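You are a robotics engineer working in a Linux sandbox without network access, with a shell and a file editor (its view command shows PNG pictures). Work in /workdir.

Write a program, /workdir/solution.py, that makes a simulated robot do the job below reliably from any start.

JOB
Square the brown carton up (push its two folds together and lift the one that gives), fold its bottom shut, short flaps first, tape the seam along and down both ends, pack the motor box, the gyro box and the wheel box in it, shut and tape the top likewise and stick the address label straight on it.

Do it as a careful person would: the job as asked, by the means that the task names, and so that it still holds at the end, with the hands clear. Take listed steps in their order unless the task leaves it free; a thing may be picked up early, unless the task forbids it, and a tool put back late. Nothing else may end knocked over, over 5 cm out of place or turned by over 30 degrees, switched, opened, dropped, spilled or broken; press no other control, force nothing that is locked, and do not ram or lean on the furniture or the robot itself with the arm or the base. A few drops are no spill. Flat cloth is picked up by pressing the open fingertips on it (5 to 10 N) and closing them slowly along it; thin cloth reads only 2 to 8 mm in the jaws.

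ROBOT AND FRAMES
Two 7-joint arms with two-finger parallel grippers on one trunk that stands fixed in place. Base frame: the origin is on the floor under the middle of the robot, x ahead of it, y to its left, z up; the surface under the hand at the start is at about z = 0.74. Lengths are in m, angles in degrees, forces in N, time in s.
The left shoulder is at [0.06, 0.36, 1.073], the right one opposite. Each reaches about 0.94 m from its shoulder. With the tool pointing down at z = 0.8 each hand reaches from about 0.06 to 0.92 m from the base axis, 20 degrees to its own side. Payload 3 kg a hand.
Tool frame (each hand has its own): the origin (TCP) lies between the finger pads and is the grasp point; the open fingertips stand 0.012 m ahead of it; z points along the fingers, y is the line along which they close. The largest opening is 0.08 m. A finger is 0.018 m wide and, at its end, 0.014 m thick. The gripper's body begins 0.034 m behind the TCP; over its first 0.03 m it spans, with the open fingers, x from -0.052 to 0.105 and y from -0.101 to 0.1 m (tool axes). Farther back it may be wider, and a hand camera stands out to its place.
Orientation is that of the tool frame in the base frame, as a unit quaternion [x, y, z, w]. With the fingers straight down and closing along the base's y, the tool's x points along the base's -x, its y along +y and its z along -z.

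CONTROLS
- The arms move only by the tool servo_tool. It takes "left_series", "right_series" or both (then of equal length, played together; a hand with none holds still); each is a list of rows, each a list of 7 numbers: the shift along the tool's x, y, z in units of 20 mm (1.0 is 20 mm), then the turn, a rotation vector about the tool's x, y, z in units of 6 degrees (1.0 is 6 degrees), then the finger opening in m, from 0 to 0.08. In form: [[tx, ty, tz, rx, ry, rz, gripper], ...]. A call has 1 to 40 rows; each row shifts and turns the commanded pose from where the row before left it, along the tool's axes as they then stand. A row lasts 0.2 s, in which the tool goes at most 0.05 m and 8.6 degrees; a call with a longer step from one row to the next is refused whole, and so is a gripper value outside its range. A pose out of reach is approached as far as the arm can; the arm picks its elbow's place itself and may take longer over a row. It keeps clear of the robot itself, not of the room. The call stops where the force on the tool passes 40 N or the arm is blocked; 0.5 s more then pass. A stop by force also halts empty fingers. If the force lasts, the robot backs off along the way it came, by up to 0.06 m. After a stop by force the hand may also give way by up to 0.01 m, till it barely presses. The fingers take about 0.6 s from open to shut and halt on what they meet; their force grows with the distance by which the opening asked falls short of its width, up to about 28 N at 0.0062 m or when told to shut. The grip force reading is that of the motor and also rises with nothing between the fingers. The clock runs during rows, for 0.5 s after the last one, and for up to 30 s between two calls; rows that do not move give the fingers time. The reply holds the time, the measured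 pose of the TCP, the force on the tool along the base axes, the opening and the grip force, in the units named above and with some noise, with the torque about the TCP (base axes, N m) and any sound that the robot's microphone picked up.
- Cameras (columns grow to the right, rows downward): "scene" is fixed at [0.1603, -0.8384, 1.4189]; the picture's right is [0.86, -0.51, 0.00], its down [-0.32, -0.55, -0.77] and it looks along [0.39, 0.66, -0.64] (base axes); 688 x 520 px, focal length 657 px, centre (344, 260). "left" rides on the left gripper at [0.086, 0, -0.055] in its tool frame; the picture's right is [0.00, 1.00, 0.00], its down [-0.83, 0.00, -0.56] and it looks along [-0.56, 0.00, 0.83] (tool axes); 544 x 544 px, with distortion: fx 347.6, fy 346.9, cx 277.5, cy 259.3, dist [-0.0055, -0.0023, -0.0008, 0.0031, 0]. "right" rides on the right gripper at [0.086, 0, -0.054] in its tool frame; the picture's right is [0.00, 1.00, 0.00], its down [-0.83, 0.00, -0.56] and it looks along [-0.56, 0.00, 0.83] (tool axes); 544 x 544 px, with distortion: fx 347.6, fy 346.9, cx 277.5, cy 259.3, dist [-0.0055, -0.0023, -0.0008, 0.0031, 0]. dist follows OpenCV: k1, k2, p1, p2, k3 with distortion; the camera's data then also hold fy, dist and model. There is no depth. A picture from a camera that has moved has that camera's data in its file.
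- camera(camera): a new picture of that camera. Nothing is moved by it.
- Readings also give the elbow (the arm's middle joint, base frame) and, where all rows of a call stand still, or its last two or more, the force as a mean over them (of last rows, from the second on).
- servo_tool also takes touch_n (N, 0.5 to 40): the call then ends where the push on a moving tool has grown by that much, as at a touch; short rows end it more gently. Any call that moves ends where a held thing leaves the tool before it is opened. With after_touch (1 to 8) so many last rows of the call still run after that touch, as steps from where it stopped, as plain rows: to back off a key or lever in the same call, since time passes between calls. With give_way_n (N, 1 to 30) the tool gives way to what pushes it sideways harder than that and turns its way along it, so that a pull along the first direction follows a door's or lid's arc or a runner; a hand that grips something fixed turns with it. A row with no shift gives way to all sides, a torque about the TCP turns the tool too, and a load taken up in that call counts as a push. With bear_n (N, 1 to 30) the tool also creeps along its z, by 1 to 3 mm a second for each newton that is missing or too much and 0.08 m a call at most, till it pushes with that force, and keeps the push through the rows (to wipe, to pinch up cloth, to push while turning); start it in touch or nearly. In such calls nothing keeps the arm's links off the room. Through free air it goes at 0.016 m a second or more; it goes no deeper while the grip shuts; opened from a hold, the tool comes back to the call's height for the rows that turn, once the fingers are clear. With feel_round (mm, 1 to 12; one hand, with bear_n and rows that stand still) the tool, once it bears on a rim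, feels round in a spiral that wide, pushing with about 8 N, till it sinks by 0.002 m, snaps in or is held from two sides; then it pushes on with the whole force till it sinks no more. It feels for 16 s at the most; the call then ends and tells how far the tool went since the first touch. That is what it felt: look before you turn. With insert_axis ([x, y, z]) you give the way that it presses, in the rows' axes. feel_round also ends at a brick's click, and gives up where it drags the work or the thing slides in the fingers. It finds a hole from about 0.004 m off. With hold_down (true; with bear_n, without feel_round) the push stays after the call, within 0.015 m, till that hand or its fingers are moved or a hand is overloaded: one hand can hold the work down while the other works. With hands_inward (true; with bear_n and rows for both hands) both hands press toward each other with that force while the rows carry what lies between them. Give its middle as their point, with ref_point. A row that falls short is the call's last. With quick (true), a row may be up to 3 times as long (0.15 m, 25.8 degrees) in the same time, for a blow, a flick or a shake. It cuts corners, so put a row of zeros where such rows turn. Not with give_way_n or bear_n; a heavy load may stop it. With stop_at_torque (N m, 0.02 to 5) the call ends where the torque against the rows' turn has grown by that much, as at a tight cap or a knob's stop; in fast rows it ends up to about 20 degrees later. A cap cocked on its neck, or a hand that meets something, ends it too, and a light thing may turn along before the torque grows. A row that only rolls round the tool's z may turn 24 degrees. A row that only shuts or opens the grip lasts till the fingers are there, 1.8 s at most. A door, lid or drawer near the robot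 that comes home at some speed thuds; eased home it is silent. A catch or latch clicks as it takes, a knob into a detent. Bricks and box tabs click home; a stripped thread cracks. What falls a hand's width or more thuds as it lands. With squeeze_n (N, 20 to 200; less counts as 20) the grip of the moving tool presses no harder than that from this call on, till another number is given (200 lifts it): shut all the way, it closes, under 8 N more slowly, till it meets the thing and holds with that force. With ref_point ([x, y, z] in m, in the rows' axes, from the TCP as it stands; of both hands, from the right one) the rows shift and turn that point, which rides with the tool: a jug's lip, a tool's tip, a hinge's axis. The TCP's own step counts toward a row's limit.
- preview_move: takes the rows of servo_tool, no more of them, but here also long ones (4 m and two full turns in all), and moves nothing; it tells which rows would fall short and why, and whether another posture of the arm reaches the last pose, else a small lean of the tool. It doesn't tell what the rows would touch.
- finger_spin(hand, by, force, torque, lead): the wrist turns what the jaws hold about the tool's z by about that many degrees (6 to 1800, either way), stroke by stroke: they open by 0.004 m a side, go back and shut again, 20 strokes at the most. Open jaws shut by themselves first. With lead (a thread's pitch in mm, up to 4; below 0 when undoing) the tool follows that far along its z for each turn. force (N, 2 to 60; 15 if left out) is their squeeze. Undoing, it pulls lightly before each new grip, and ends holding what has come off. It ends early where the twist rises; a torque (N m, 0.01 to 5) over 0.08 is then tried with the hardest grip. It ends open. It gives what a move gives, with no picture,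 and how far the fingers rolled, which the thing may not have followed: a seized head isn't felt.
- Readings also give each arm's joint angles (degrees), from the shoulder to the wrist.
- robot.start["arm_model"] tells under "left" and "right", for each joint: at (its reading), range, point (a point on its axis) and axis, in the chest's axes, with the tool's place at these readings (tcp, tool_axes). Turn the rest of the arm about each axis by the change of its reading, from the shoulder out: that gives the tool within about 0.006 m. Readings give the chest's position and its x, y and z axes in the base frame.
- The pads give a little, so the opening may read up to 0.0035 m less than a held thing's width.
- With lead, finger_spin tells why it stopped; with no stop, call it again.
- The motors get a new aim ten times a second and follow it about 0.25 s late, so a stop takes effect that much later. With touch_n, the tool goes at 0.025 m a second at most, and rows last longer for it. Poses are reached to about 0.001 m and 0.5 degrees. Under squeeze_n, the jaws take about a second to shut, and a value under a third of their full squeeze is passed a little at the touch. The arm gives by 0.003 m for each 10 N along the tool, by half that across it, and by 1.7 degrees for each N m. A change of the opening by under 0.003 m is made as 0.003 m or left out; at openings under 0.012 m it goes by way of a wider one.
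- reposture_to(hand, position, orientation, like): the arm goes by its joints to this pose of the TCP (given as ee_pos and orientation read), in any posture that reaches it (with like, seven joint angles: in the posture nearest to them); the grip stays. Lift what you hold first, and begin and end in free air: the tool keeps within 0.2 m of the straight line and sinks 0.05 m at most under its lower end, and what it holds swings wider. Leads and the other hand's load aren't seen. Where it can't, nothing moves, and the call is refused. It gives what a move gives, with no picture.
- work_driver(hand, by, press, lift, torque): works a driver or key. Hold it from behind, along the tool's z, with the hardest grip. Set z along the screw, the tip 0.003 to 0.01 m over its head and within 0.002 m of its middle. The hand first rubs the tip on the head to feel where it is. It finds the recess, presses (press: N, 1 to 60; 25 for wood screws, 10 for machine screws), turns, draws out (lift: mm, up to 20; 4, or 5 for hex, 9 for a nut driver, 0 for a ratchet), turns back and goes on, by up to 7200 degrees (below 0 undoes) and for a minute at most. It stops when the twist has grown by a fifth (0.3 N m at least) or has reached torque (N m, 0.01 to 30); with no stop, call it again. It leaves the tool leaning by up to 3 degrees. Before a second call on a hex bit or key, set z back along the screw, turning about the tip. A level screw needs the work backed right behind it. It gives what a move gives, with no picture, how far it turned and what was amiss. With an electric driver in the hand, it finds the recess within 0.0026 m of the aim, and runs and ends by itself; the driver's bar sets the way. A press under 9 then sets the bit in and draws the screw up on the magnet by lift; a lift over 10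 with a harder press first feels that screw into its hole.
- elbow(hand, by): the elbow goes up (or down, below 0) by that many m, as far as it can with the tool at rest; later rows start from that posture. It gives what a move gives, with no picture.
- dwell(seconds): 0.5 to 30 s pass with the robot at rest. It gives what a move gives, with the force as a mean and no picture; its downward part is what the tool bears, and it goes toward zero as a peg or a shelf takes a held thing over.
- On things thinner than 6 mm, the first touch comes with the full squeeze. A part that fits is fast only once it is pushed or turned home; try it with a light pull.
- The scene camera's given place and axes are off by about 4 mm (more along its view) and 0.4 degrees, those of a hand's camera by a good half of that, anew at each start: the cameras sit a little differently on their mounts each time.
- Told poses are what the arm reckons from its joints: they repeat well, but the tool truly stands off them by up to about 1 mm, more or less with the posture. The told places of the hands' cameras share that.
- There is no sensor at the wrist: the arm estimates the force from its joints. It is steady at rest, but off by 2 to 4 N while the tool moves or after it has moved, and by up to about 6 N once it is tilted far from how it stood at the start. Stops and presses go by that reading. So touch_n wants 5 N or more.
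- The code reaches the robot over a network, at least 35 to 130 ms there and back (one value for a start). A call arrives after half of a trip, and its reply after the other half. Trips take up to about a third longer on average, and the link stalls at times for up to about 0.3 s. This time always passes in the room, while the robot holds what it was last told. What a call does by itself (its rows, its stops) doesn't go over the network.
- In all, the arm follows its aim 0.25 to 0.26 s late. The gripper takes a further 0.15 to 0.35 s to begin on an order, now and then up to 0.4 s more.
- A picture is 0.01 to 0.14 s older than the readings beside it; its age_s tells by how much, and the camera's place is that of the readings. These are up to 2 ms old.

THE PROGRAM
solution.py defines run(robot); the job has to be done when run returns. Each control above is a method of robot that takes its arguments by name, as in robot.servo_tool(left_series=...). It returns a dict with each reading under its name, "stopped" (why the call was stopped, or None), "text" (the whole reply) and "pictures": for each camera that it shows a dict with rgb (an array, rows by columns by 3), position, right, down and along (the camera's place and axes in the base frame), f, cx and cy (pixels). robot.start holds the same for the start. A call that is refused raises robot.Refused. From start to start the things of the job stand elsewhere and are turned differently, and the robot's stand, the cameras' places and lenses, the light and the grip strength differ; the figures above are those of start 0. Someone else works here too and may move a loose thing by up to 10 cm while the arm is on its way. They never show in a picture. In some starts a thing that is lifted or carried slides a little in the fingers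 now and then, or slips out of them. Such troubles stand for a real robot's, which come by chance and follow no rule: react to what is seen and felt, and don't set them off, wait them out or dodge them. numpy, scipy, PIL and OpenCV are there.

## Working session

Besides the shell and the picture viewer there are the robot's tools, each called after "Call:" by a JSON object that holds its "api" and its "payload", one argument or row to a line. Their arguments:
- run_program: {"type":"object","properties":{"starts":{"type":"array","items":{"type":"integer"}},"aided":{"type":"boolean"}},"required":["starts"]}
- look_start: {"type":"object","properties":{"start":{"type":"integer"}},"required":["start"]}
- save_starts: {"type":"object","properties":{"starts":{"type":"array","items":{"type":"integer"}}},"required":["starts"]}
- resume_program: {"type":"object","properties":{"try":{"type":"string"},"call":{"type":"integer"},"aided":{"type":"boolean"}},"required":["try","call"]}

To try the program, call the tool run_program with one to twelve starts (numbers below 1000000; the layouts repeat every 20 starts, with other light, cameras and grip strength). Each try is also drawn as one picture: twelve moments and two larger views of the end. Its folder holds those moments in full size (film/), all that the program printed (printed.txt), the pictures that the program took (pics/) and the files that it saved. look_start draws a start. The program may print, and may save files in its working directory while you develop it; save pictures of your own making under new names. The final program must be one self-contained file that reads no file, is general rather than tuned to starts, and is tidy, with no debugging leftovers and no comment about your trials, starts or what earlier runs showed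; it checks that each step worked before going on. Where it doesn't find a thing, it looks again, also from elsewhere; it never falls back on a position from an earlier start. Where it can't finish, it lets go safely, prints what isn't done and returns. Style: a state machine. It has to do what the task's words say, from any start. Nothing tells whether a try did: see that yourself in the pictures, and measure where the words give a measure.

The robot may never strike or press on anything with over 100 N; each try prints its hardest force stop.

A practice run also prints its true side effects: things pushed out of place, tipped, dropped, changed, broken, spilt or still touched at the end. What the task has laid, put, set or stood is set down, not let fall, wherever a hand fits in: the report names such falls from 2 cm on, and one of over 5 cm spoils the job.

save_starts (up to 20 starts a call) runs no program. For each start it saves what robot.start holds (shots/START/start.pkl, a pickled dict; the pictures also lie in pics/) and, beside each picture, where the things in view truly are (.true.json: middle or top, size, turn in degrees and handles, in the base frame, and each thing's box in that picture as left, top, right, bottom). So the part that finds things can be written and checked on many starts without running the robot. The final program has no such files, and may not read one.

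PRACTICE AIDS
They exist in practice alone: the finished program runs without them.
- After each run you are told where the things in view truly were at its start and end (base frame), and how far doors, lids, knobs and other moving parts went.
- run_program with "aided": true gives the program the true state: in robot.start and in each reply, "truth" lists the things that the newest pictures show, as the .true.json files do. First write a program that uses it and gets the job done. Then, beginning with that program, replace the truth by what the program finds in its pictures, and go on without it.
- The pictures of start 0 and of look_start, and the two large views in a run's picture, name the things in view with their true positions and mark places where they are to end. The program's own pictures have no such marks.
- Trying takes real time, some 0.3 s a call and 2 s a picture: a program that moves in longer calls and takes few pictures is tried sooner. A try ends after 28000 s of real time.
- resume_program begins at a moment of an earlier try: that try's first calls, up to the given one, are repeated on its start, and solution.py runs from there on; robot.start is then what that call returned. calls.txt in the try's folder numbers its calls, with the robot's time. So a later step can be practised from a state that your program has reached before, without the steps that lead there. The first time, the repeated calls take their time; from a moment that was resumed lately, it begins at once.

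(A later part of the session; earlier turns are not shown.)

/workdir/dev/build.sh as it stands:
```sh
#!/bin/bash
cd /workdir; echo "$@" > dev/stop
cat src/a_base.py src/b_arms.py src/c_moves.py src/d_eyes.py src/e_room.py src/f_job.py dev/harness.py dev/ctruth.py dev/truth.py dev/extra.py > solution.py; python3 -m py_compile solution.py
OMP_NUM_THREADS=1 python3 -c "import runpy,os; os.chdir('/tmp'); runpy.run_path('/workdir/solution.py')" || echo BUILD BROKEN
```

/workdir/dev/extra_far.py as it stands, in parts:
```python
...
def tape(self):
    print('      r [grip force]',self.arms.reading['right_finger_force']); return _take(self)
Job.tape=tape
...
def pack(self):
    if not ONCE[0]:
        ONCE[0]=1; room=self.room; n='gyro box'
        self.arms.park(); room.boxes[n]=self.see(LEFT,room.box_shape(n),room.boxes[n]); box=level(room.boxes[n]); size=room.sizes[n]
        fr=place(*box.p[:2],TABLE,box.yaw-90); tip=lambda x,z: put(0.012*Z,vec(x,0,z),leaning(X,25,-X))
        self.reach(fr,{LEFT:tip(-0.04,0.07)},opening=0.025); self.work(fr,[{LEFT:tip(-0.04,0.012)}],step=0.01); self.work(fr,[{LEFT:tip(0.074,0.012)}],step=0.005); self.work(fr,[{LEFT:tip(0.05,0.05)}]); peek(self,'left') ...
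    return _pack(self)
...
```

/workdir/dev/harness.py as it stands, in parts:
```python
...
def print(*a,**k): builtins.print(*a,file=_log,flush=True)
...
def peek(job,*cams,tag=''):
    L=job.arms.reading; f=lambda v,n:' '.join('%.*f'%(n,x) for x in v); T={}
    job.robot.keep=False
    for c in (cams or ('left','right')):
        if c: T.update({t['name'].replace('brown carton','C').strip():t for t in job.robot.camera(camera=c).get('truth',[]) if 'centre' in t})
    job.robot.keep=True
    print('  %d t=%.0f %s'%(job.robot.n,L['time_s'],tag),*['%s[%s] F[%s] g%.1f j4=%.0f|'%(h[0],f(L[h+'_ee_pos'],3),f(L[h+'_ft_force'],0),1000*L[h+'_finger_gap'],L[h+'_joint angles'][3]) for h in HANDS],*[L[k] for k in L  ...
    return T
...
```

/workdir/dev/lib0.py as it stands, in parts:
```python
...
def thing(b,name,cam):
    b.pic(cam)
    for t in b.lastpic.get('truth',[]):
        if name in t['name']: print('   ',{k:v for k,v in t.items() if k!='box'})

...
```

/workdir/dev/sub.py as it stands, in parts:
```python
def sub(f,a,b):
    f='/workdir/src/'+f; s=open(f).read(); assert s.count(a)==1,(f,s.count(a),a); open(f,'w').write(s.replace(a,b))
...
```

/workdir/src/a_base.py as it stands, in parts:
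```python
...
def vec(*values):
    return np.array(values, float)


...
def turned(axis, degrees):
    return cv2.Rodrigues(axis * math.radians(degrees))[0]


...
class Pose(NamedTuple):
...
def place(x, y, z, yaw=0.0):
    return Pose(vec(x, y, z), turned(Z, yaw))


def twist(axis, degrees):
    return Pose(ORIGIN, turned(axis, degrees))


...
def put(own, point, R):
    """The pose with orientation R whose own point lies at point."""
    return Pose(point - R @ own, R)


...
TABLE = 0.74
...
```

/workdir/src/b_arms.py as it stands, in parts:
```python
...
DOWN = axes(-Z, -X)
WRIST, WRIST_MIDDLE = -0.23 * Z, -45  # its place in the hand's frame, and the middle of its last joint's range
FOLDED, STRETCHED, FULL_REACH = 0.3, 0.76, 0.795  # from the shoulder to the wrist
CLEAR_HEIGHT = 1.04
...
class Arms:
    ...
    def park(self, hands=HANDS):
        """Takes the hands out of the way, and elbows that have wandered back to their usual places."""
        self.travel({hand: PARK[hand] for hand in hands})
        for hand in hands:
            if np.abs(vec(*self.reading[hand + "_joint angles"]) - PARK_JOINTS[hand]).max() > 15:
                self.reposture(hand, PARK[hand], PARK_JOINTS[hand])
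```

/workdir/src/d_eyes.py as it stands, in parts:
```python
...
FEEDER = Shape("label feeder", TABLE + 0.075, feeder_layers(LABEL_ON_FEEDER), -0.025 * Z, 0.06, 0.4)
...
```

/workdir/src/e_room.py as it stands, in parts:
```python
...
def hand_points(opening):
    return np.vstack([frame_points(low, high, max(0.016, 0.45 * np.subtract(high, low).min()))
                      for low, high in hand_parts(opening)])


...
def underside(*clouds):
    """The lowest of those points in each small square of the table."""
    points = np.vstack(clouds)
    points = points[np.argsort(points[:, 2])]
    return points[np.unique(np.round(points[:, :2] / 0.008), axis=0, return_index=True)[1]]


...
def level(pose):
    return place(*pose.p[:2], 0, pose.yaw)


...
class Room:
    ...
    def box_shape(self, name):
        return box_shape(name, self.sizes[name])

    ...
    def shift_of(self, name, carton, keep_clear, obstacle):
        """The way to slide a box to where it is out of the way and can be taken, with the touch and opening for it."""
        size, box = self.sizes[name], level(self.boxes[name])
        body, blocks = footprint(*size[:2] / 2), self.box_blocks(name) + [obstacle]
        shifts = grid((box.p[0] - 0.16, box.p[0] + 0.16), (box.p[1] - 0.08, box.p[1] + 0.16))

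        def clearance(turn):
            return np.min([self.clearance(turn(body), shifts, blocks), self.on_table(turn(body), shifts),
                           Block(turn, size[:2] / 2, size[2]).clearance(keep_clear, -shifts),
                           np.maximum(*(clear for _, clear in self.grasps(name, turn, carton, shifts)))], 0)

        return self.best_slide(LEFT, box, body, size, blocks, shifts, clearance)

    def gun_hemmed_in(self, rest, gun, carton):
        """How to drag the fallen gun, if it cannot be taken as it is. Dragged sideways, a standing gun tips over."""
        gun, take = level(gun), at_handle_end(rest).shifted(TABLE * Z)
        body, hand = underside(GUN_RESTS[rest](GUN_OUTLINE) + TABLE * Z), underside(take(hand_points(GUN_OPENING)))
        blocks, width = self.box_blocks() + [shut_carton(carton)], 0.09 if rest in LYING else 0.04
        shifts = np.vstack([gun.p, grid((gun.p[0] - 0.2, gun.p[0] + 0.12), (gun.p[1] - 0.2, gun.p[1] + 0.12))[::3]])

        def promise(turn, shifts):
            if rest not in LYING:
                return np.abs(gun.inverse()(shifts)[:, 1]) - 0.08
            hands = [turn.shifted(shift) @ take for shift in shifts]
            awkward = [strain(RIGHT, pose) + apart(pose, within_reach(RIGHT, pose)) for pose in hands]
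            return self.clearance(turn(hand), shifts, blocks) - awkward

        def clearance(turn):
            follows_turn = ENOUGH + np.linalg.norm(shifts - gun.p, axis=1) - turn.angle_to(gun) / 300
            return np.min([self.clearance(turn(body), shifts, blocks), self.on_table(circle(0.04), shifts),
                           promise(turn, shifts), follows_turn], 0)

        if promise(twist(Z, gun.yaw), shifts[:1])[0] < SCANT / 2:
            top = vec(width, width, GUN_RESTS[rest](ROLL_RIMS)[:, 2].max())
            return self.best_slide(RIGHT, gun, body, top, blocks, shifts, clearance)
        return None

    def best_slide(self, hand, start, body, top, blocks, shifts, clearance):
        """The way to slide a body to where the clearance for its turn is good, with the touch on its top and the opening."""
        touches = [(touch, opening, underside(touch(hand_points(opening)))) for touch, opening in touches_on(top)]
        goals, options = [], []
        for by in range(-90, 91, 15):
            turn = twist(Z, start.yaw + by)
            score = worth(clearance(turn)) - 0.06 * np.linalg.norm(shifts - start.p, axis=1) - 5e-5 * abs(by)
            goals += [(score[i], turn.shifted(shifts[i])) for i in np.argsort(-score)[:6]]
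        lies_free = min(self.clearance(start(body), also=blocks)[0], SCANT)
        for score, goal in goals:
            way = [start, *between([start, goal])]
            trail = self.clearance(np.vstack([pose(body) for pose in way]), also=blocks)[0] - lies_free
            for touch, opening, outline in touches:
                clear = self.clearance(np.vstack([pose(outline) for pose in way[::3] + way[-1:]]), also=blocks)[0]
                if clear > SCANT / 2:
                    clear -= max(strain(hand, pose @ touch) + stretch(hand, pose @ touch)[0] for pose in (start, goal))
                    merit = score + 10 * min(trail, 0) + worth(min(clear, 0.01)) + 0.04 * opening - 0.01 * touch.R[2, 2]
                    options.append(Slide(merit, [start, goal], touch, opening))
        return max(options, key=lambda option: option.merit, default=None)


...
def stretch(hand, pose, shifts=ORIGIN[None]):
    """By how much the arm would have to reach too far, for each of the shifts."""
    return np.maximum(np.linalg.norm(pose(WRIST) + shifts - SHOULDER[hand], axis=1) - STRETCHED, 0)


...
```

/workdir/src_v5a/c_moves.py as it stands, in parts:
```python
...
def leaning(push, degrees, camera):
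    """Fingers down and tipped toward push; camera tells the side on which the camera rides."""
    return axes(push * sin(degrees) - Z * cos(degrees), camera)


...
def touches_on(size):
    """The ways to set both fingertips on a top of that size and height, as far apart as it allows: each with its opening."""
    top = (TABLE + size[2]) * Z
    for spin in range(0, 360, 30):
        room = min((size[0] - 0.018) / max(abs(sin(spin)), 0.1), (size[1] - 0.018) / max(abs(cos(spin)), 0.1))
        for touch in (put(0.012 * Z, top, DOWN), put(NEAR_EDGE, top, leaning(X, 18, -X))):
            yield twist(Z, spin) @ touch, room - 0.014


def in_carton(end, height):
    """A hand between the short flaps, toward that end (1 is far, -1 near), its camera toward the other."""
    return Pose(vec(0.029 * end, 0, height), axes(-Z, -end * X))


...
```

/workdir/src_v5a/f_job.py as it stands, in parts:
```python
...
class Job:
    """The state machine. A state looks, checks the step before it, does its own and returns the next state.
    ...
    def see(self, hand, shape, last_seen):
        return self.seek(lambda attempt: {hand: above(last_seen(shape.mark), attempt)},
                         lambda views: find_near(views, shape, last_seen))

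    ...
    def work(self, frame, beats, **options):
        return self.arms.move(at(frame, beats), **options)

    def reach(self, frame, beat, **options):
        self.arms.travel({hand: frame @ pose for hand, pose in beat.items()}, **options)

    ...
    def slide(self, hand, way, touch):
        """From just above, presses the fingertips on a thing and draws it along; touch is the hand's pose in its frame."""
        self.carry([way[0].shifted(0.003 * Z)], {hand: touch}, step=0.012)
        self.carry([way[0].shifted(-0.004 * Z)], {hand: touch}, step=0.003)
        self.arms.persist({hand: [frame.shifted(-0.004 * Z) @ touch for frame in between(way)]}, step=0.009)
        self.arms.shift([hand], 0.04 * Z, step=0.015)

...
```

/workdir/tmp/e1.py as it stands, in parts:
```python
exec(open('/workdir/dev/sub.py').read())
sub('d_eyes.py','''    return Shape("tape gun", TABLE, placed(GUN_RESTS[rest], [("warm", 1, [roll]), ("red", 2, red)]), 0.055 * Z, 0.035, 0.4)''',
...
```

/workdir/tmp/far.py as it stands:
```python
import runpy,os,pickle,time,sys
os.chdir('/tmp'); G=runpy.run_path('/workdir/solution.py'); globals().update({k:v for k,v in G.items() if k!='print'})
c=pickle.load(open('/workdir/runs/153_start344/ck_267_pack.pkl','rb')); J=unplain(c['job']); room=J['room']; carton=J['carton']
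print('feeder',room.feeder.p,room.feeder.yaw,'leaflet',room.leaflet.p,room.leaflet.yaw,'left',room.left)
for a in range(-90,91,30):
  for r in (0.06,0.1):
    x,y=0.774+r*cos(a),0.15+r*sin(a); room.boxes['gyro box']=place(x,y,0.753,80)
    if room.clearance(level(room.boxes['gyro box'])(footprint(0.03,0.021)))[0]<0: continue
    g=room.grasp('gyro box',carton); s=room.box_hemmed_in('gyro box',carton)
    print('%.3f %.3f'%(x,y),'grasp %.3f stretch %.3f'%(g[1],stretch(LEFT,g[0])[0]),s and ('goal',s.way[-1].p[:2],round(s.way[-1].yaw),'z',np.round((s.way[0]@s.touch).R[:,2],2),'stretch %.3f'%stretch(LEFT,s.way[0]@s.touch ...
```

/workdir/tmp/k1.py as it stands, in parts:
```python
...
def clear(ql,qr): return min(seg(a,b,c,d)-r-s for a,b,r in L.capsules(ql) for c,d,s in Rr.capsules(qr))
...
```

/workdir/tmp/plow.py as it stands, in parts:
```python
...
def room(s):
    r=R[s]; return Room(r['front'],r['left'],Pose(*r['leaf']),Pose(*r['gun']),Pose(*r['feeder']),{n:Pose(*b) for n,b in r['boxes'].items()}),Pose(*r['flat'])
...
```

```bash
cd /workdir; python3 - <<'P'
exec(open('/workdir/dev/sub.py').read())
sub('c_moves.py','for spin in range(0, 360, 30):','for spin in range(0, 360, 15):')
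P
sed -i "s/^print('feeder'/room.leaflet=place(0.88,-0.213,TABLE,2.1); print('feeder'/" tmp/far.py
cat > dev/extra.py <<'P'
_take=Job.tape
def tape(self):
    print('      r [grip force]',self.arms.reading['right_finger_force']); return _take(self)
Job.tape=tape
_pack=Job.pack; ONCE=[0]
def pack(self):
    if not ONCE[0]:
        ONCE[0]=1; room=self.room; n='gyro box'; room.leaflet=place(0.88,-0.213,TABLE,2.1)
        self.arms.park(); room.boxes[n]=self.see(LEFT,room.box_shape(n),room.boxes[n]); box=level(room.boxes[n]); size=room.sizes[n]
        fr=place(*box.p[:2],TABLE,box.yaw-90); tip=lambda x,z: put(0.012*Z,vec(x,0,z),turned(X,-14)@leaning(X,22,-X))
        self.reach(fr,{LEFT:tip(-0.04,0.07)},opening=0.0); self.work(fr,[{LEFT:tip(-0.04,0.017)}],step=0.01); self.work(fr,[{LEFT:tip(0.067,0.017)}],step=0.005); self.work(fr,[{LEFT:tip(0.04,0.06)}]); peek(self,'left'); print('#### pushed',self.robot.T.get(n))
    return _pack(self)
Job.pack=pack; FAR=(0.872,0.14)
_sb=Job.shift_box
def shift_box(self,name,slide):
    print('   shift',name,[(p.p[:2],round(p.yaw)) for p in slide.way],'z',(slide.way[0]@slide.touch).R[:,2],slide.opening,slide.merit); _sb(self,name,slide)
Job.shift_box=shift_box
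P
cp dev/extra.py dev/extra_far.py; bash dev/build.sh fold_short_flaps; time OMP_NUM_THREADS=1 python3 tmp/far.py
```

```text
feeder [0.7767 0.0067 0.815 ] -23.11021253512035 leaflet [ 0.88  -0.213  0.74 ] 2.1 left 0.21499999999999986
0.804 0.098 grasp -0.036 stretch 0.030 ('goal', array([0.784, 0.138]), 80, 'z', array([ 0.03, -0.31, -0.95]), 'stretch 0.007', 'merit -0.008')
0.826 0.120 grasp -0.025 stretch 0.044 ('goal', array([0.786, 0.15 ]), 80, 'z', array([ 0.11, -0.29, -0.95]), 'stretch 0.008', 'merit -0.010')
0.861 0.100 grasp -0.065 stretch 0.083 ('goal', array([0.7806, 0.14  ]), 80, 'z', array([ 0.03, -0.31, -0.95]), 'stretch 0.062', 'merit -0.227')
0.834 0.150 grasp -0.025 stretch 0.044 ('goal', array([0.784, 0.15 ]), 80, 'z', array([ 0.11, -0.29, -0.95]), 'stretch 0.009', 'merit 0.037')
0.874 0.150 grasp -0.063 stretch 0.083 ('goal', array([0.804, 0.17 ]), 35, 'z', array([ 0.28, -0.13, -0.95]), 'stretch 0.019', 'merit -0.055')
0.826 0.180 grasp -0.010 stretch 0.030 ('goal', array([0.786, 0.16 ]), 80, 'z', array([ 0.18, -0.25, -0.95]), 'stretch 0.000', 'merit 0.037')
0.861 0.200 grasp -0.040 stretch 0.060 ('goal', array([0.7906, 0.16  ]), 110, 'z', array([ 0.31,  0.03, -0.95]), 'stretch 0.000', 'merit 0.034')
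0.804 0.202 grasp 0.016 stretch 0.004 None
0.824 0.237 grasp 0.002 stretch 0.018 ('goal', array([0.784 , 0.1566]), 80, 'z', array([ 0.18, -0.25, -0.95]), 'stretch 0.000', 'merit 0.034')
0.774 0.210 grasp 0.020 stretch 0.000 None
0.774 0.250 grasp 0.020 stretch 0.000 None
real	0m20.592s
user	0m19.622s
sys	0m0.903s
```

Call:
{"api": "resume_program", "payload": {
  "try": "153_start344",
  "call": 267,
  "aided": true
}}

```text
start 344: the program ran to its end; ended at 684 s after 60 calls; force stops 0; side effects: none; picture: runs/160_start344/film.png
truly, at the start (base frame, m): brown carton middle [0.567, -0.225, 0.742], turned 3.0 degrees; motor box middle [0.533, 0.113, 0.758], turned 100.0 degrees; brown carton inside top [0.569, -0.263, 0.811], turned 3.0 degrees; gyro box middle [0.774, 0.15, 0.753], turned 80.0 degrees; wheel box middle [0.549, -0.043, 0.755], turned -82.0 degrees; address label middle [0.743, 0.023, 0.815], turned -113.0 degrees; brown carton left bottom flap middle [0.543, -0.301, 0.748], turned to 0.0 degrees (shut 90.0, open 0.0); brown carton front bottom flap middle [0.571, -0.304, 0.742], turned to 0.0 degrees (shut 90.0, open 0.0); brown carton left wall middle [0.539, -0.226, 0.748], turned to 2.0 degrees (shut 90.0, open 0.0); red tape gun middle [0.668, -0.449, 0.769], turned 16.0 degrees; brown carton back bottom flap middle [0.706, -0.297, 0.75], turned to 0.0 degrees (shut 90.0, open 0.0); brown carton left top flap middle [0.535, -0.151, 0.748], turned to 0.0 degrees (shut 90.0, open 0.0); brown carton front top flap middle [0.563, -0.146, 0.742], turned to 0.0 degrees (shut 90.0, open 0.0); brown carton back wall middle [0.702, -0.218, 0.75], turned to 178.0 degrees (shut 90.0, open 0.0); new propeller middle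 [0.599, -0.61, 0.765], turned 0.0 degrees; label feeder middle [0.778, 0.008, 0.777], turned -113.0 degrees
truly, at the end (base frame, m): brown carton middle [0.534, -0.102, 0.786], turned 12.0 degrees; motor box middle [0.516, -0.182, 0.765], turned 13.0 degrees; brown carton inside top [0.549, -0.17, 0.748], turned 12.0 degrees; gyro box middle [0.515, -0.179, 0.796], turned 13.0 degrees; wheel box middle [0.597, -0.166, 0.762], turned 12.0 degrees; address label middle [0.743, 0.023, 0.815], turned -113.0 degrees; brown carton right top flap middle [0.647, -0.149, 0.862], turned to 0.0 degrees (shut 90.0, open 0.0); brown carton back top flap middle [0.575, -0.261, 0.854], turned to -47.8 degrees (shut 90.0, open 0.0); brown carton front top flap middle [0.529, -0.077, 0.854], turned to -47.9 degrees (shut 90.0, open 0.0); brown carton right wall middle [0.647, -0.149, 0.786], turned to 87.1 degrees (shut 90.0, open 0.0); brown carton back wall middle [0.57, -0.236, 0.786], turned to 92.9 degrees (shut 90.0, open 0.0); brown carton right bottom flap middle [0.613, -0.158, 0.746], turned to 89.9 degrees (shut 90.0, open 0.0); brown carton left wall middle [0.457, -0.189, 0.786], turned to 87.1 degrees (shut 90.0, open 0.0); brown carton back bottom flap middle [0.562, -0.203, 0.742], turned to 90.0 degrees (shut 90.0, open 0.0); brown carton front bottom flap middle [0.542, -0.136, 0.742], turned to 90.3 degrees (shut 90.0, open 0.0); brown carton left bottom flap middle [0.491, -0.181, 0.746], turned to 89.9 degrees (shut 90.0, open 0.0)
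truly, parts that move: brown carton left bottom flap turns from 90 (shut) to 0 (open) degrees: 0 at the start, 0 to 90 on the way, 89.9 at the end; brown carton front bottom flap turns from 90 (shut) to 0 (open) degrees: 0 at the start, 0 to 90.3 on the way, 90.3 at the end; brown carton left wall turns from 90 (shut) to 0 (open) degrees: 2 at the start, 2 to 87.1 on the way, 87.1 at the end; brown carton back bottom flap turns from 90 (shut) to 0 (open) degrees: 0 at the start, 0 to 90 on the way, 90 at the end; brown carton left top flap turns from 90 (shut) to 0 (open) degrees: 0 at the start, 0 to 0 on the way, -0 at the end; brown carton front top flap turns from 90 (shut) to 0 (open) degrees: 0 at the start, -64.1 to 0 on the way, -47.9 at the end; brown carton back wall turns from 90 (shut) to 0 (open) degrees: 178 at the start, 92.9 to 178 on the way, 92.9 at the end; brown carton back top flap turns from 90 (shut) to 0 (open) degrees: -47.8 at the start, -68.7 to -47.8 on the way, -47.8 at the end
```

```bash
cd /workdir; cut -c1-220 runs/160_start344/log.txt | head -50
```

```text
dt 0.0 [ 0.     -0.0001  0.      0.0003 -0.0001  0.    ]
resumed /workdir/runs/153_start344/ck_267_pack.pkl
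   272 gyro box at 0.773 0.149 78 err  -0.6   0.6  -2.2 q0.79
pack: a thing has slipped out of the fingers
  276 t=590  l[0.730 0.162 0.821] F[0 -2 -0] g0.0 j4=107| r[0.440 -0.520 1.079] F[-0 -2 2] g80.0 j4=142|  btf=-47.8 fbf=90.3 ftf=-47.9 rbf=90 rw=87.1 | C [0.534, -0.102, 0.786] yaw 12.0 tilt 90
      l [  6  41  12 107  23  11 -18] elbow [0.32 0.32 1.26]
      r [-14 -24  -8 142  -4  62 -20] elbow [ 0.   -0.36  1.4 ]
== pack call 277 t=592
   282 carton at 0.553 -0.170 12 flaps 0 -4 -49 -47 (0 -0 -48 -48) err   0.7  -1.5   0.3 sh 87.1 q0.84
   287 gyro box at 0.773 0.150 77 err  -0.4   1.0  -2.5 q0.80
   290 gyro box at 0.773 0.149 80 err  -1.0   0.6  -0.1 q0.98
   in hand gyro box [-2.6  0.   2.1] 2.9 q0.68 true [ 1.6  0.3 -0.2] tilt 0
== pack call 302 t=638
   307 carton at 0.553 -0.170 12 flaps 0 -2 -49 -47 (0 -0 -48 -48) err   1.1  -1.5   0.2 sh 87.1 q0.80
   312 wheel box at 0.627 0.066 114 err  -1.0  -0.6   0.2 q0.93
   315 wheel box at 0.628 0.064 113 err   0.3  -0.5  -0.6 q1.00
   in hand wheel box [-0.4  0.  -0.1] 0.3 q0.59 true [ 0.6 -0.1 -0.6] tilt 0
== fold_short_flaps call 327 t=684
end 327 683.6 not done: ['fold the top shut', 'tape the top', 'stick the label on']
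```

```bash
cd /workdir; sed -i 's/opening=0.0);/opening=0.013);/; s/tip(-0.04,0.017)/tip(-0.04,0.018)/; s/tip(0.067,0.017)/tip(0.067,0.018)/' dev/extra.py; cp dev/extra.py dev/extra_far.py; bash dev/build.sh fold_short_flaps
```

```text
(no output)
```

Call:
{"api": "resume_program", "payload": {
  "try": "153_start344",
  "call": 267,
  "aided": true
}}

```text
start 344: the program ran to its end; ended at 711 s after 72 calls; force stops 1, the hardest at 40 N; side effects: none; picture: runs/161_start344/film.png
truly, at the start (base frame, m): brown carton middle [0.567, -0.225, 0.742], turned 3.0 degrees; motor box middle [0.533, 0.113, 0.758], turned 100.0 degrees; brown carton inside top [0.569, -0.263, 0.811], turned 3.0 degrees; gyro box middle [0.774, 0.15, 0.753], turned 80.0 degrees; wheel box middle [0.549, -0.043, 0.755], turned -82.0 degrees; address label middle [0.743, 0.023, 0.815], turned -113.0 degrees; brown carton left bottom flap middle [0.543, -0.301, 0.748], turned to 0.0 degrees (shut 90.0, open 0.0); brown carton front bottom flap middle [0.571, -0.304, 0.742], turned to 0.0 degrees (shut 90.0, open 0.0); brown carton left wall middle [0.539, -0.226, 0.748], turned to 2.0 degrees (shut 90.0, open 0.0); red tape gun middle [0.668, -0.449, 0.769], turned 16.0 degrees; brown carton back bottom flap middle [0.706, -0.297, 0.75], turned to 0.0 degrees (shut 90.0, open 0.0); brown carton left top flap middle [0.535, -0.151, 0.748], turned to 0.0 degrees (shut 90.0, open 0.0); brown carton front top flap middle [0.563, -0.146, 0.742], turned to 0.0 degrees (shut 90.0, open 0.0); brown carton back wall middle [0.702, -0.218, 0.75], turned to 178.0 degrees (shut 90.0, open 0.0); new propeller middle [0.599, -0.61, 0.765], turned 0.0 degrees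; label feeder middle [0.778, 0.008, 0.777], turned -113.0 degrees
truly, at the end (base frame, m): brown carton middle [0.534, -0.102, 0.786], turned 12.0 degrees; motor box middle [0.516, -0.182, 0.765], turned 13.0 degrees; brown carton inside top [0.549, -0.169, 0.748], turned 12.0 degrees; gyro box middle [0.513, -0.179, 0.796], turned 12.0 degrees; wheel box middle [0.595, -0.164, 0.762], turned 12.0 degrees; address label middle [0.743, 0.023, 0.815], turned -113.0 degrees; brown carton right top flap middle [0.646, -0.148, 0.862], turned to 0.0 degrees (shut 90.0, open 0.0); brown carton back top flap middle [0.575, -0.261, 0.854], turned to -47.8 degrees (shut 90.0, open 0.0); brown carton front top flap middle [0.529, -0.077, 0.854], turned to -47.9 degrees (shut 90.0, open 0.0); brown carton right wall middle [0.646, -0.149, 0.786], turned to 87.1 degrees (shut 90.0, open 0.0); brown carton back wall middle [0.569, -0.236, 0.786], turned to 92.9 degrees (shut 90.0, open 0.0); brown carton right bottom flap middle [0.613, -0.157, 0.746], turned to 89.9 degrees (shut 90.0, open 0.0); brown carton left wall middle [0.457, -0.189, 0.786], turned to 87.1 degrees (shut 90.0, open 0.0); brown carton back bottom flap middle [0.562, -0.202, 0.742], turned to 90.0 degrees (shut 90.0, open 0.0); brown carton front bottom flap middle [0.541, -0.135, 0.742], turned to 90.3 degrees (shut 90.0, open 0.0); brown carton left bottom flap middle [0.49, -0.18, 0.746], turned to 89.9 degrees (shut 90.0, open 0.0)
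truly, parts that move: brown carton left bottom flap turns from 90 (shut) to 0 (open) degrees: 0 at the start, 0 to 90 on the way, 89.9 at the end; brown carton front bottom flap turns from 90 (shut) to 0 (open) degrees: 0 at the start, 0 to 90.3 on the way, 90.3 at the end; brown carton left wall turns from 90 (shut) to 0 (open) degrees: 2 at the start, 2 to 87.1 on the way, 87.1 at the end; brown carton back bottom flap turns from 90 (shut) to 0 (open) degrees: 0 at the start, 0 to 90 on the way, 90 at the end; brown carton left top flap turns from 90 (shut) to 0 (open) degrees: 0 at the start, 0 to 0 on the way, -0 at the end; brown carton front top flap turns from 90 (shut) to 0 (open) degrees: 0 at the start, -61.3 to 0 on the way, -47.9 at the end; brown carton back wall turns from 90 (shut) to 0 (open) degrees: 178 at the start, 92.9 to 178 on the way, 92.9 at the end; brown carton back top flap turns from 90 (shut) to 0 (open) degrees: -47.8 at the start, -64.4 to -47.8 on the way, -47.8 at the end
```

```bash
cd /workdir; cut -c1-220 runs/161_start344/log.txt | head -50
```

```text
dt 0.0 [ 0.     -0.0001  0.      0.0003 -0.0001  0.    ]
resumed /workdir/runs/153_start344/ck_267_pack.pkl
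   272 gyro box at 0.773 0.149 78 err  -0.6   0.6  -2.2 q0.79
   STOP 275 stopped in row 15 (left hand): the force on the tool passed its limit at 40 N (the readings are from after the stop); the commanded pose is now the measured one
pack: a move was stopped in row 15 (left hand): the force on the tool passed its limit at 40 N
  278 t=595  l[0.793 0.147 0.769] F[-1 -4 -1] g12.7 j4=87| r[0.440 -0.520 1.080] F[-0 -1 1] g80.0 j4=142|  btf=-47.8 fbf=90.3 ftf=-47.9 rbf=90 rw=87.1 | C [0.534, -0.102, 0.786] yaw 12.0 tilt 90
      l [  9  56   9  87  20  16 -16] elbow [0.36 0.3  1.18]
      r [-14 -24  -8 142  -4  62 -20] elbow [ 0.   -0.36  1.4 ]
== pack call 279 t=597
   284 carton at 0.553 -0.170 12 flaps 0 -2 -49 -47 (0 -0 -48 -48) err   1.0  -1.5   0.2 sh 87.1 q0.84
   289 gyro box at 0.826 0.138 79 err  -0.3   0.5   1.0 q0.83
   shift gyro box [(array([0.8265, 0.1378]), 79), (array([0.7865, 0.1478]), 79)] z [ 0.1007 -0.2921 -0.9511] 0.013712812921102041 0.03658120395921119
   292 gyro box at 0.827 0.138 78 err  -0.4  -0.4   0.3 q0.86
   299 gyro box at 0.788 0.147 78 err  -0.5  -1.0   0.7 q0.82
   302 gyro box at 0.787 0.147 77 err  -1.3  -0.3  -0.0 q0.98
   in hand gyro box [-0.7  0.   0.2] 0.1 q0.66 true [1.3 0.1 0.5] tilt 0
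== pack call 314 t=666
   319 carton at 0.553 -0.170 12 flaps 0 -2 -49 -47 (0 -0 -48 -48) err   0.9  -1.3   0.3 sh 87.1 q0.80
   324 wheel box at 0.627 0.065 114 err  -0.8  -0.8  -0.2 q0.92
   327 wheel box at 0.628 0.064 113 err   0.4  -0.6  -0.6 q1.00
   in hand wheel box [-0.5  0.   0.7] 0.4 q0.63 true [ 0.6 -0.2  0.8] tilt 0
== fold_short_flaps call 339 t=711
end 339 711.4 not done: ['fold the top shut', 'tape the top', 'stick the label on']
```

```bash
cd /workdir; ls runs/159_start344/ck*; cat > dev/extra.py <<'P'
_pack=Job.pack; ONCE=[0]
def pack(self):
    if not ONCE[0]:
        ONCE[0]=1; room=self.room; room.leaflet=place(0.88,-0.213,TABLE,2.1); self.visits.clear(); self.troubles.clear(); self.visit=1
        self.arms.park(); room.feeder=self.see(LEFT,FEEDER,room.feeder@place(0.03,0,0,-20)); print('feeder',room.feeder.p,room.feeder.yaw)
    return _pack(self)
Job.pack=pack
_sb=Job.shift_box
def shift_box(self,name,slide):
    print('   shift',name,[(p.p[:2],round(p.yaw)) for p in slide.way],'z',(slide.way[0]@slide.touch).R[:,2],slide.opening,slide.merit); _sb(self,name,slide)
Job.shift_box=shift_box
P
echo 159_start344/ck_327_pack.pkl > dev/hint; bash dev/build.sh fold_short_flaps; sed -n 325,329p runs/159_start344/calls.txt | cut -c1-150; wc -l runs/159_start344/calls.txt; head -5 runs/159_start344/calls.txt | cut -c1-150
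```

```text
runs/159_start344/ck_294_find_box.pkl
runs/159_start344/ck_327_pack.pkl
runs/159_start344/ck_343_find_box.pkl
runs/159_start344/ck_375_pack.pkl
runs/159_start344/ck_391_find_box.pkl
runs/159_start344/ck_423_pack.pkl
runs/159_start344/ck_439_find_box.pkl
runs/159_start344/ck_471_pack.pkl
325 675.2 s camera
326 677.7 s servo_tool
327 679.0 s dwell
328 684.0 s servo_tool
329 685.1 s dwell
487 runs/159_start344/calls.txt
1 1.1 s dwell
2 2.7 s servo_tool
3 3.9 s dwell
4 4.0 s camera
5 5.2 s dwell
```

Call:
{"api": "resume_program", "payload": {
  "try": "159_start344",
  "call": 327,
  "aided": true
}}

```text
start 344: the program ran to its end; ended at 1037 s after 213 calls; force stops 0; side effects: none; picture: runs/162_start344/film.png
truly, at the start (base frame, m): brown carton middle [0.567, -0.225, 0.742], turned 3.0 degrees; motor box middle [0.533, 0.113, 0.758], turned 100.0 degrees; brown carton inside top [0.569, -0.263, 0.811], turned 3.0 degrees; gyro box middle [0.774, 0.15, 0.753], turned 80.0 degrees; wheel box middle [0.549, -0.043, 0.755], turned -82.0 degrees; address label middle [0.743, 0.023, 0.815], turned -113.0 degrees; brown carton left bottom flap middle [0.543, -0.301, 0.748], turned to 0.0 degrees (shut 90.0, open 0.0); brown carton front bottom flap middle [0.571, -0.304, 0.742], turned to 0.0 degrees (shut 90.0, open 0.0); brown carton left wall middle [0.539, -0.226, 0.748], turned to 2.0 degrees (shut 90.0, open 0.0); red tape gun middle [0.668, -0.449, 0.769], turned 16.0 degrees; brown carton back bottom flap middle [0.706, -0.297, 0.75], turned to 0.0 degrees (shut 90.0, open 0.0); brown carton left top flap middle [0.535, -0.151, 0.748], turned to 0.0 degrees (shut 90.0, open 0.0); brown carton front top flap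 middle [0.563, -0.146, 0.742], turned to 0.0 degrees (shut 90.0, open 0.0); brown carton back wall middle [0.702, -0.218, 0.75], turned to 178.0 degrees (shut 90.0, open 0.0); new propeller middle [0.599, -0.61, 0.765], turned 0.0 degrees; label feeder middle [0.778, 0.008, 0.777], turned -113.0 degrees
truly, at the end (base frame, m): brown carton middle [0.534, -0.102, 0.786], turned 12.0 degrees; motor box middle [0.516, -0.182, 0.765], turned 13.0 degrees; brown carton inside top [0.549, -0.17, 0.748], turned 12.0 degrees; gyro box middle [0.875, 0.131, 0.753], turned 79.0 degrees; wheel box middle [0.628, 0.065, 0.755], turned -66.0 degrees; address label middle [0.81, 0.013, 0.815], turned -138.0 degrees; new propeller middle [0.599, -0.61, 0.765], turned 0.0 degrees; brown carton back top flap middle [0.575, -0.261, 0.854], turned to -47.8 degrees (shut 90.0, open 0.0); thick washer middle [0.504, -0.702, 0.751], turned 90.0 degrees; red tape gun middle [0.664, -0.449, 0.769], turned 16.0 degrees; knurled nut middle [0.504, -0.754, 0.753], turned 90.0 degrees; brown carton back wall middle [0.57, -0.236, 0.786], turned to 92.9 degrees (shut 90.0, open 0.0); spinner cone middle [0.504, -0.814, 0.771], turned 90.0 degrees; brown carton left wall middle [0.457, -0.189, 0.786], turned to 87.1 degrees (shut 90.0, open 0.0)
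truly, parts that move: brown carton left bottom flap turns from 90 (shut) to 0 (open) degrees: 0 at the start, 0 to 90 on the way, 90 at the end; brown carton front bottom flap turns from 90 (shut) to 0 (open) degrees: 0 at the start, 0 to 90.3 on the way, 90.3 at the end; brown carton left wall turns from 90 (shut) to 0 (open) degrees: 2 at the start, 2 to 87.1 on the way, 87.1 at the end; brown carton back bottom flap turns from 90 (shut) to 0 (open) degrees: 0 at the start, 0 to 90 on the way, 90 at the end; brown carton left top flap turns from 90 (shut) to 0 (open) degrees: 0 at the start, 0 to 0 on the way, -0 at the end; brown carton front top flap turns from 90 (shut) to 0 (open) degrees: 0 at the start, -47.9 to 0 on the way, -47.9 at the end; brown carton back wall turns from 90 (shut) to 0 (open) degrees: 178 at the start, 92.9 to 178 on the way, 92.9 at the end; brown carton back top flap turns from 90 (shut) to 0 (open) degrees: -47.8 at the start, -47.8 to -47.8 on the way, -47.8 at the end
```

```bash
cd /workdir; cut -c1-220 runs/162_start344/log.txt | head -40
```

```text
dt 0.0 [ 0.0001  0.     -0.0002  0.0003 -0.0003  0.0001]
resumed /workdir/runs/159_start344/ck_327_pack.pkl
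   331 label feeder at 0.834 -0.014 -48 err  -2.2  -0.0  -0.0 q0.80
feeder [ 0.834  -0.0136  0.815 ] -48.03730304027528
   336 carton at 0.553 -0.170 12 flaps 0 -2 -49 -47 (0 -0 -48 -48) err   1.1  -1.5   0.4 sh 87.1 q0.84
   341 gyro box at 0.873 0.131 78 err   0.1   0.5  -0.8 q0.78
   shift gyro box [(array([0.8735, 0.1312]), 78), (array([0.7835, 0.1412]), 78)] z [ 0.0965 -0.2936 -0.9511] 0.013712812921102041 -0.127699111706015
   NOTE 342 ['left hand out of reach, approached as far as the arm can: row 17 (row 17: the arm is stretched; short by 0.032 m and 0.0 degrees)']
   NOTE 344 ['left hand out of reach, approached as far as the arm can: row 16 (row 16: the arm is stretched; short by 0.033 m and 0.0 degrees)']
pack: the left hand fell short
== find_box call 345 t=720
   350 carton at 0.553 -0.170 12 flaps 0 -2 -49 -47 (0 -0 -48 -48) err   0.9  -1.5   0.4 sh 87.1 q0.84
   355 fit_shape: the gyro box was not found q0.00
   366 carton at 0.553 -0.171 12 flaps 2 0 -51 -47 (0 -0 -48 -48) err   0.7  -2.6   0.1 sh 87.1 q0.69
   366 gyro box at 0.856 0.128 70 votes 1039 q0.41
   366 gyro box at 0.867 0.131 86 votes 1513 q0.55
   366 gyro box at 0.874 0.132 85 votes 1522 q0.53
   376 gyro box at 0.859 0.130 60 votes 2584 q0.52
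   376 gyro box at 0.867 0.132 80 votes 3811 q0.74
   376 gyro box at 0.874 0.131 81 votes 3855 q0.74
   FOUND 2 [0.8737 0.1313 0.753 ] 81 true [0.874, 0.131, 0.753] 79.0 0
== pack call 377 t=766
   382 carton at 0.553 -0.170 12 flaps 0 -2 -49 -47 (0 -0 -48 -48) err   0.8  -1.4   0.3 sh 87.1 q0.84
   386 gyro box at 0.874 0.131 79 err  -0.0  -0.5  -0.2 q0.79
   shift gyro box [(array([0.8744, 0.1309]), 79), (array([0.7944, 0.1509]), 109)] z [ 0.2924  0.0998 -0.9511] 0.033999999999999996 -0.12321022834303555
   389 gyro box at 0.874 0.132 78 err   0.6  -0.2  -0.6 q0.95
   NOTE 390 ['left hand out of reach, approached as far as the arm can: row 4 (row 4: the arm is stretched; short by 0.012 m and 0.0 degrees)']
pack: the left hand fell short
  393 t=792  l[0.878 0.133 0.795] F[1 -1 1] g34.1 j4=29| r[0.440 -0.520 1.080] F[-0 -0 0] g80.0 j4=142|  btf=-47.8 rbf=90 rw=87.1 | C [0.534, -0.102, 0.786] yaw 12.0 tilt 90
      l [20 82 -9 29 -3 54 40] elbow [0.37 0.26 1.03]
      r [-16 -24  -6 142  -3  62 -20] elbow [ 0.01 -0.35  1.4 ]
== find_box call 394 t=794
   399 carton at 0.553 -0.170 12 flaps 0 -2 -49 -47 (0 -0 -48 -48) err   0.9  -1.4   0.3 sh 87.1 q0.84
   404 fit_shape: the gyro box was not found q0.21
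   415 carton at 0.553 -0.171 12 flaps 2 0 -43 -47 (0 -0 -48 -48) err   0.9  -1.9  -0.0 sh 87.1 q0.71
   415 gyro box at 0.858 0.131 59 votes 973 q0.27
   415 gyro box at 0.867 0.132 90 votes 1541 q0.37
   415 gyro box at 0.875 0.131 84 votes 1541 q0.34
   425 gyro box at 0.859 0.131 60 votes 2563 q0.52
   425 gyro box at 0.868 0.132 80 votes 3828 q0.74
```

```bash
cd /workdir; python3 - <<'P'
exec(open('/workdir/dev/sub.py').read())
sub('c_moves.py','for spin in range(0, 360, 15):','for spin in range(0, 360, 30):')
sub('c_moves.py','''def in_carton(end, height):''','''def far_touches_on(size):
    """Likewise with one fingertip of a hand that leans sideways, which reaches farther but cannot turn the thing."""
    touch = put(vec(0, -0.0205, 0.012), (TABLE + size[2]) * Z, leaning(X, 32, Y))
    return [(twist(Z, spin) @ touch, 0.013) for spin in range(0, 360, 15)]


def in_carton(end, height):''')
sub('b_arms.py','0.3, 0.76, 0.795','0.3, 0.76, 0.78')
sub('e_room.py','''        return self.best_slide(LEFT, box, body, size, blocks, shifts, clearance)
''','''        if stretch(LEFT, Pose(self.boxes[name].p, DOWN))[0] > FULL_REACH - STRETCHED:
            return self.best_slide(LEFT, box, body, far_touches_on(size), blocks, shifts, clearance, turns=[0])
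        return self.best_slide(LEFT, box, body, touches_on(size), blocks, shifts, clearance)
''')
sub('e_room.py','return self.best_slide(RIGHT, gun, body, top, blocks, shifts, clearance)','return self.best_slide(RIGHT, gun, body, touches_on(top), blocks, shifts, clearance)')
sub('e_room.py','''    def best_slide(self, hand, start, body, top, blocks, shifts, clearance):
        """The way to slide a body to where the clearance for its turn is good, with the touch on its top and the opening."""
        touches = [(touch, opening, underside(touch(hand_points(opening)))) for touch, opening in touches_on(top)]
        goals, options = [], []
        for by in range(-90, 91, 15):
''','''    def best_slide(self, hand, start, body, touches, blocks, shifts, clearance, turns=range(-90, 91, 15)):
        """The way to slide a body to where the clearance for its turn is good, with the best of those touches."""
        touches = [(touch, opening, underside(touch(hand_points(opening)))) for touch, opening in touches]
        goals, options = [], []
        for by in turns:
''')
P
bash dev/build.sh fold_short_flaps; time OMP_NUM_THREADS=1 python3 tmp/far.py
```

```text
feeder [0.7767 0.0067 0.815 ] -23.11021253512035 leaflet [ 0.88  -0.213  0.74 ] 2.1 left 0.21499999999999986
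0.804 0.098 grasp -0.036 stretch 0.030 None
0.826 0.120 grasp -0.025 stretch 0.044 ('goal', array([0.786, 0.15 ]), 80, 'z', array([ 0.18, -0.5 , -0.85]), 'stretch 0.000', 'merit 0.036')
0.861 0.100 grasp -0.065 stretch 0.083 ('goal', array([0.7806, 0.14  ]), 80, 'z', array([ 0.3 , -0.43, -0.85]), 'stretch 0.002', 'merit 0.033')
0.834 0.150 grasp -0.025 stretch 0.044 ('goal', array([0.784, 0.15 ]), 80, 'z', array([ 0.18, -0.5 , -0.85]), 'stretch 0.000', 'merit 0.036')
0.874 0.150 grasp -0.063 stretch 0.083 ('goal', array([0.784, 0.15 ]), 80, 'z', array([ 0.3 , -0.43, -0.85]), 'stretch 0.005', 'merit 0.033')
0.826 0.180 grasp -0.010 stretch 0.030 ('goal', array([0.786, 0.16 ]), 80, 'z', array([ 0.18, -0.5 , -0.85]), 'stretch 0.000', 'merit 0.036')
0.861 0.200 grasp -0.040 stretch 0.060 ('goal', array([0.7906, 0.16  ]), 80, 'z', array([ 0.3 , -0.43, -0.85]), 'stretch 0.000', 'merit 0.034')
0.804 0.202 grasp 0.016 stretch 0.004 None
0.824 0.237 grasp 0.002 stretch 0.018 ('goal', array([0.784 , 0.1566]), 80, 'z', array([ 0.11, -0.29, -0.95]), 'stretch 0.000', 'merit 0.034')
0.774 0.210 grasp 0.020 stretch 0.000 None
0.774 0.250 grasp 0.020 stretch 0.000 None
real	0m3.416s
user	0m3.143s
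sys	0m0.247s
```

```bash
cd /workdir; python3 - <<'P'
exec(open('/workdir/dev/sub.py').read())
sub('e_room.py','''            return self.best_slide(LEFT, box, body, far_touches_on(size), blocks, shifts, clearance, turns=[0])
''','''            return self.best_slide(LEFT, box, body, [*touches_on(size), *far_touches_on(size)], blocks, shifts, clearance, [0])
''')
P
bash dev/build.sh fold_short_flaps; time OMP_NUM_THREADS=1 python3 tmp/far.py
```

```text
feeder [0.7767 0.0067 0.815 ] -23.11021253512035 leaflet [ 0.88  -0.213  0.74 ] 2.1 left 0.21499999999999986
0.804 0.098 grasp -0.036 stretch 0.030 ('goal', array([0.784, 0.138]), 80, 'z', array([-0.05, -0.3 , -0.95]), 'stretch 0.024', 'merit -0.059')
0.826 0.120 grasp -0.025 stretch 0.044 ('goal', array([0.786, 0.15 ]), 80, 'z', array([ 0.18, -0.5 , -0.85]), 'stretch 0.000', 'merit 0.036')
0.861 0.100 grasp -0.065 stretch 0.083 ('goal', array([0.7806, 0.14  ]), 80, 'z', array([ 0.3 , -0.43, -0.85]), 'stretch 0.002', 'merit 0.033')
0.834 0.150 grasp -0.025 stretch 0.044 ('goal', array([0.784, 0.15 ]), 80, 'z', array([ 0.11, -0.29, -0.95]), 'stretch 0.009', 'merit 0.037')
0.874 0.150 grasp -0.063 stretch 0.083 ('goal', array([0.784, 0.15 ]), 80, 'z', array([ 0.3 , -0.43, -0.85]), 'stretch 0.005', 'merit 0.033')
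0.826 0.180 grasp -0.010 stretch 0.030 ('goal', array([0.786, 0.16 ]), 80, 'z', array([ 0.11, -0.29, -0.95]), 'stretch 0.000', 'merit 0.037')
0.861 0.200 grasp -0.040 stretch 0.060 ('goal', array([0.7906, 0.16  ]), 80, 'z', array([ 0.3 , -0.43, -0.85]), 'stretch 0.000', 'merit 0.034')
0.804 0.202 grasp 0.016 stretch 0.004 None
0.824 0.237 grasp 0.002 stretch 0.018 ('goal', array([0.784 , 0.1566]), 80, 'z', array([ 0.11, -0.29, -0.95]), 'stretch 0.000', 'merit 0.034')
0.774 0.210 grasp 0.020 stretch 0.000 None
0.774 0.250 grasp 0.020 stretch 0.000 None
real	0m4.015s
user	0m3.795s
sys	0m0.165s
```

Call:
{"api": "resume_program", "payload": {
  "try": "159_start344",
  "call": 327,
  "aided": true
}}

```text
start 344: the program ran to its end; ended at 802 s after 64 calls; force stops 0; side effects: none; picture: runs/163_start344/film.png
truly, at the start (base frame, m): brown carton middle [0.567, -0.225, 0.742], turned 3.0 degrees; motor box middle [0.533, 0.113, 0.758], turned 100.0 degrees; brown carton inside top [0.569, -0.263, 0.811], turned 3.0 degrees; gyro box middle [0.774, 0.15, 0.753], turned 80.0 degrees; wheel box middle [0.549, -0.043, 0.755], turned -82.0 degrees; address label middle [0.743, 0.023, 0.815], turned -113.0 degrees; brown carton left bottom flap middle [0.543, -0.301, 0.748], turned to 0.0 degrees (shut 90.0, open 0.0); brown carton front bottom flap middle [0.571, -0.304, 0.742], turned to 0.0 degrees (shut 90.0, open 0.0); brown carton left wall middle [0.539, -0.226, 0.748], turned to 2.0 degrees (shut 90.0, open 0.0); red tape gun middle [0.668, -0.449, 0.769], turned 16.0 degrees; brown carton back bottom flap middle [0.706, -0.297, 0.75], turned to 0.0 degrees (shut 90.0, open 0.0); brown carton left top flap middle [0.535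, -0.151, 0.748], turned to 0.0 degrees (shut 90.0, open 0.0); brown carton front top flap middle [0.563, -0.146, 0.742], turned to 0.0 degrees (shut 90.0, open 0.0); brown carton back wall middle [0.702, -0.218, 0.75], turned to 178.0 degrees (shut 90.0, open 0.0); new propeller middle [0.599, -0.61, 0.765], turned 0.0 degrees; label feeder middle [0.778, 0.008, 0.777], turned -113.0 degrees
truly, at the end (base frame, m): brown carton middle [0.534, -0.102, 0.786], turned 12.0 degrees; motor box middle [0.516, -0.182, 0.765], turned 13.0 degrees; brown carton inside top [0.549, -0.17, 0.748], turned 12.0 degrees; gyro box middle [0.513, -0.18, 0.796], turned 12.0 degrees; wheel box middle [0.596, -0.164, 0.762], turned 12.0 degrees; address label middle [0.81, 0.013, 0.815], turned -138.0 degrees; brown carton right top flap middle [0.646, -0.149, 0.862], turned to 0.0 degrees (shut 90.0, open 0.0); brown carton back top flap middle [0.575, -0.261, 0.854], turned to -47.8 degrees (shut 90.0, open 0.0); brown carton front top flap middle [0.529, -0.077, 0.854], turned to -47.9 degrees (shut 90.0, open 0.0); brown carton right wall middle [0.647, -0.149, 0.786], turned to 87.1 degrees (shut 90.0, open 0.0); brown carton back wall middle [0.569, -0.236, 0.786], turned to 92.9 degrees (shut 90.0, open 0.0); brown carton right bottom flap middle [0.613, -0.157, 0.746], turned to 89.9 degrees (shut 90.0, open 0.0); brown carton left wall middle [0.457, -0.189, 0.786], turned to 87.1 degrees (shut 90.0, open 0.0); brown carton back bottom flap middle [0.562, -0.202, 0.742], turned to 90.0 degrees (shut 90.0, open 0.0); brown carton front bottom flap middle [0.541, -0.136, 0.742], turned to 90.3 degrees (shut 90.0, open 0.0); brown carton left bottom flap middle [0.49, -0.18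, 0.746], turned to 89.9 degrees (shut 90.0, open 0.0)
truly, parts that move: brown carton left bottom flap turns from 90 (shut) to 0 (open) degrees: 0 at the start, 0 to 90 on the way, 89.9 at the end; brown carton front bottom flap turns from 90 (shut) to 0 (open) degrees: 0 at the start, 0 to 90.3 on the way, 90.3 at the end; brown carton left wall turns from 90 (shut) to 0 (open) degrees: 2 at the start, 2 to 87.1 on the way, 87.1 at the end; brown carton back bottom flap turns from 90 (shut) to 0 (open) degrees: 0 at the start, 0 to 90 on the way, 90 at the end; brown carton left top flap turns from 90 (shut) to 0 (open) degrees: 0 at the start, 0 to 0 on the way, -0 at the end; brown carton front top flap turns from 90 (shut) to 0 (open) degrees: 0 at the start, -60.7 to 0 on the way, -47.9 at the end; brown carton back wall turns from 90 (shut) to 0 (open) degrees: 178 at the start, 92.9 to 178 on the way, 92.9 at the end; brown carton back top flap turns from 90 (shut) to 0 (open) degrees: -47.8 at the start, -62.9 to -47.8 on the way, -47.8 at the end
```

```bash
cd /workdir; cut -c1-220 runs/163_start344/log.txt | head -40
```

```text
dt 0.0 [ 0.0001  0.     -0.0002  0.0003 -0.0003  0.0001]
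resumed /workdir/runs/159_start344/ck_327_pack.pkl
   331 label feeder at 0.834 -0.014 -48 err  -2.1  -0.4   0.2 q0.85
feeder [ 0.8337 -0.0139  0.815 ] -47.81012632459476
   336 carton at 0.553 -0.170 12 flaps 0 -2 -49 -47 (0 -0 -48 -48) err   0.7  -1.6   0.5 sh 87.1 q0.84
   341 gyro box at 0.874 0.131 79 err   0.1   0.5  -0.1 q0.77
   shift gyro box [(array([0.8735, 0.1312]), 79), (array([0.7835, 0.1412]), 79)] z [ 0.3991 -0.3486 -0.848 ] 0.013 0.033126900081799596
   344 gyro box at 0.874 0.131 78 err  -0.5  -0.1  -0.5 q0.90
   351 gyro box at 0.786 0.140 79 err   0.1  -1.0  -0.1 q0.80
   354 gyro box at 0.785 0.139 79 err  -0.5  -0.3  -0.4 q0.97
   in hand gyro box [-0.   0.   1.2] 0.5 q0.68 true [ 1.7 -0.1  0.6] tilt 0
== pack call 366 t=756
   371 carton at 0.553 -0.170 12 flaps 0 -2 -49 -47 (0 -0 -48 -48) err   1.2  -1.2   0.3 sh 87.1 q0.80
   376 wheel box at 0.627 0.065 114 err  -0.5  -0.9   0.0 q0.93
   379 wheel box at 0.627 0.064 113 err   0.3  -0.7  -0.6 q1.00
   in hand wheel box [-1.   0.   0.3] 0.6 q0.55 true [ 0.3  0.2 -0.6] tilt 0
== fold_short_flaps call 391 t=802
end 391 801.5 not done: ['fold the top shut', 'tape the top', 'stick the label on']
```

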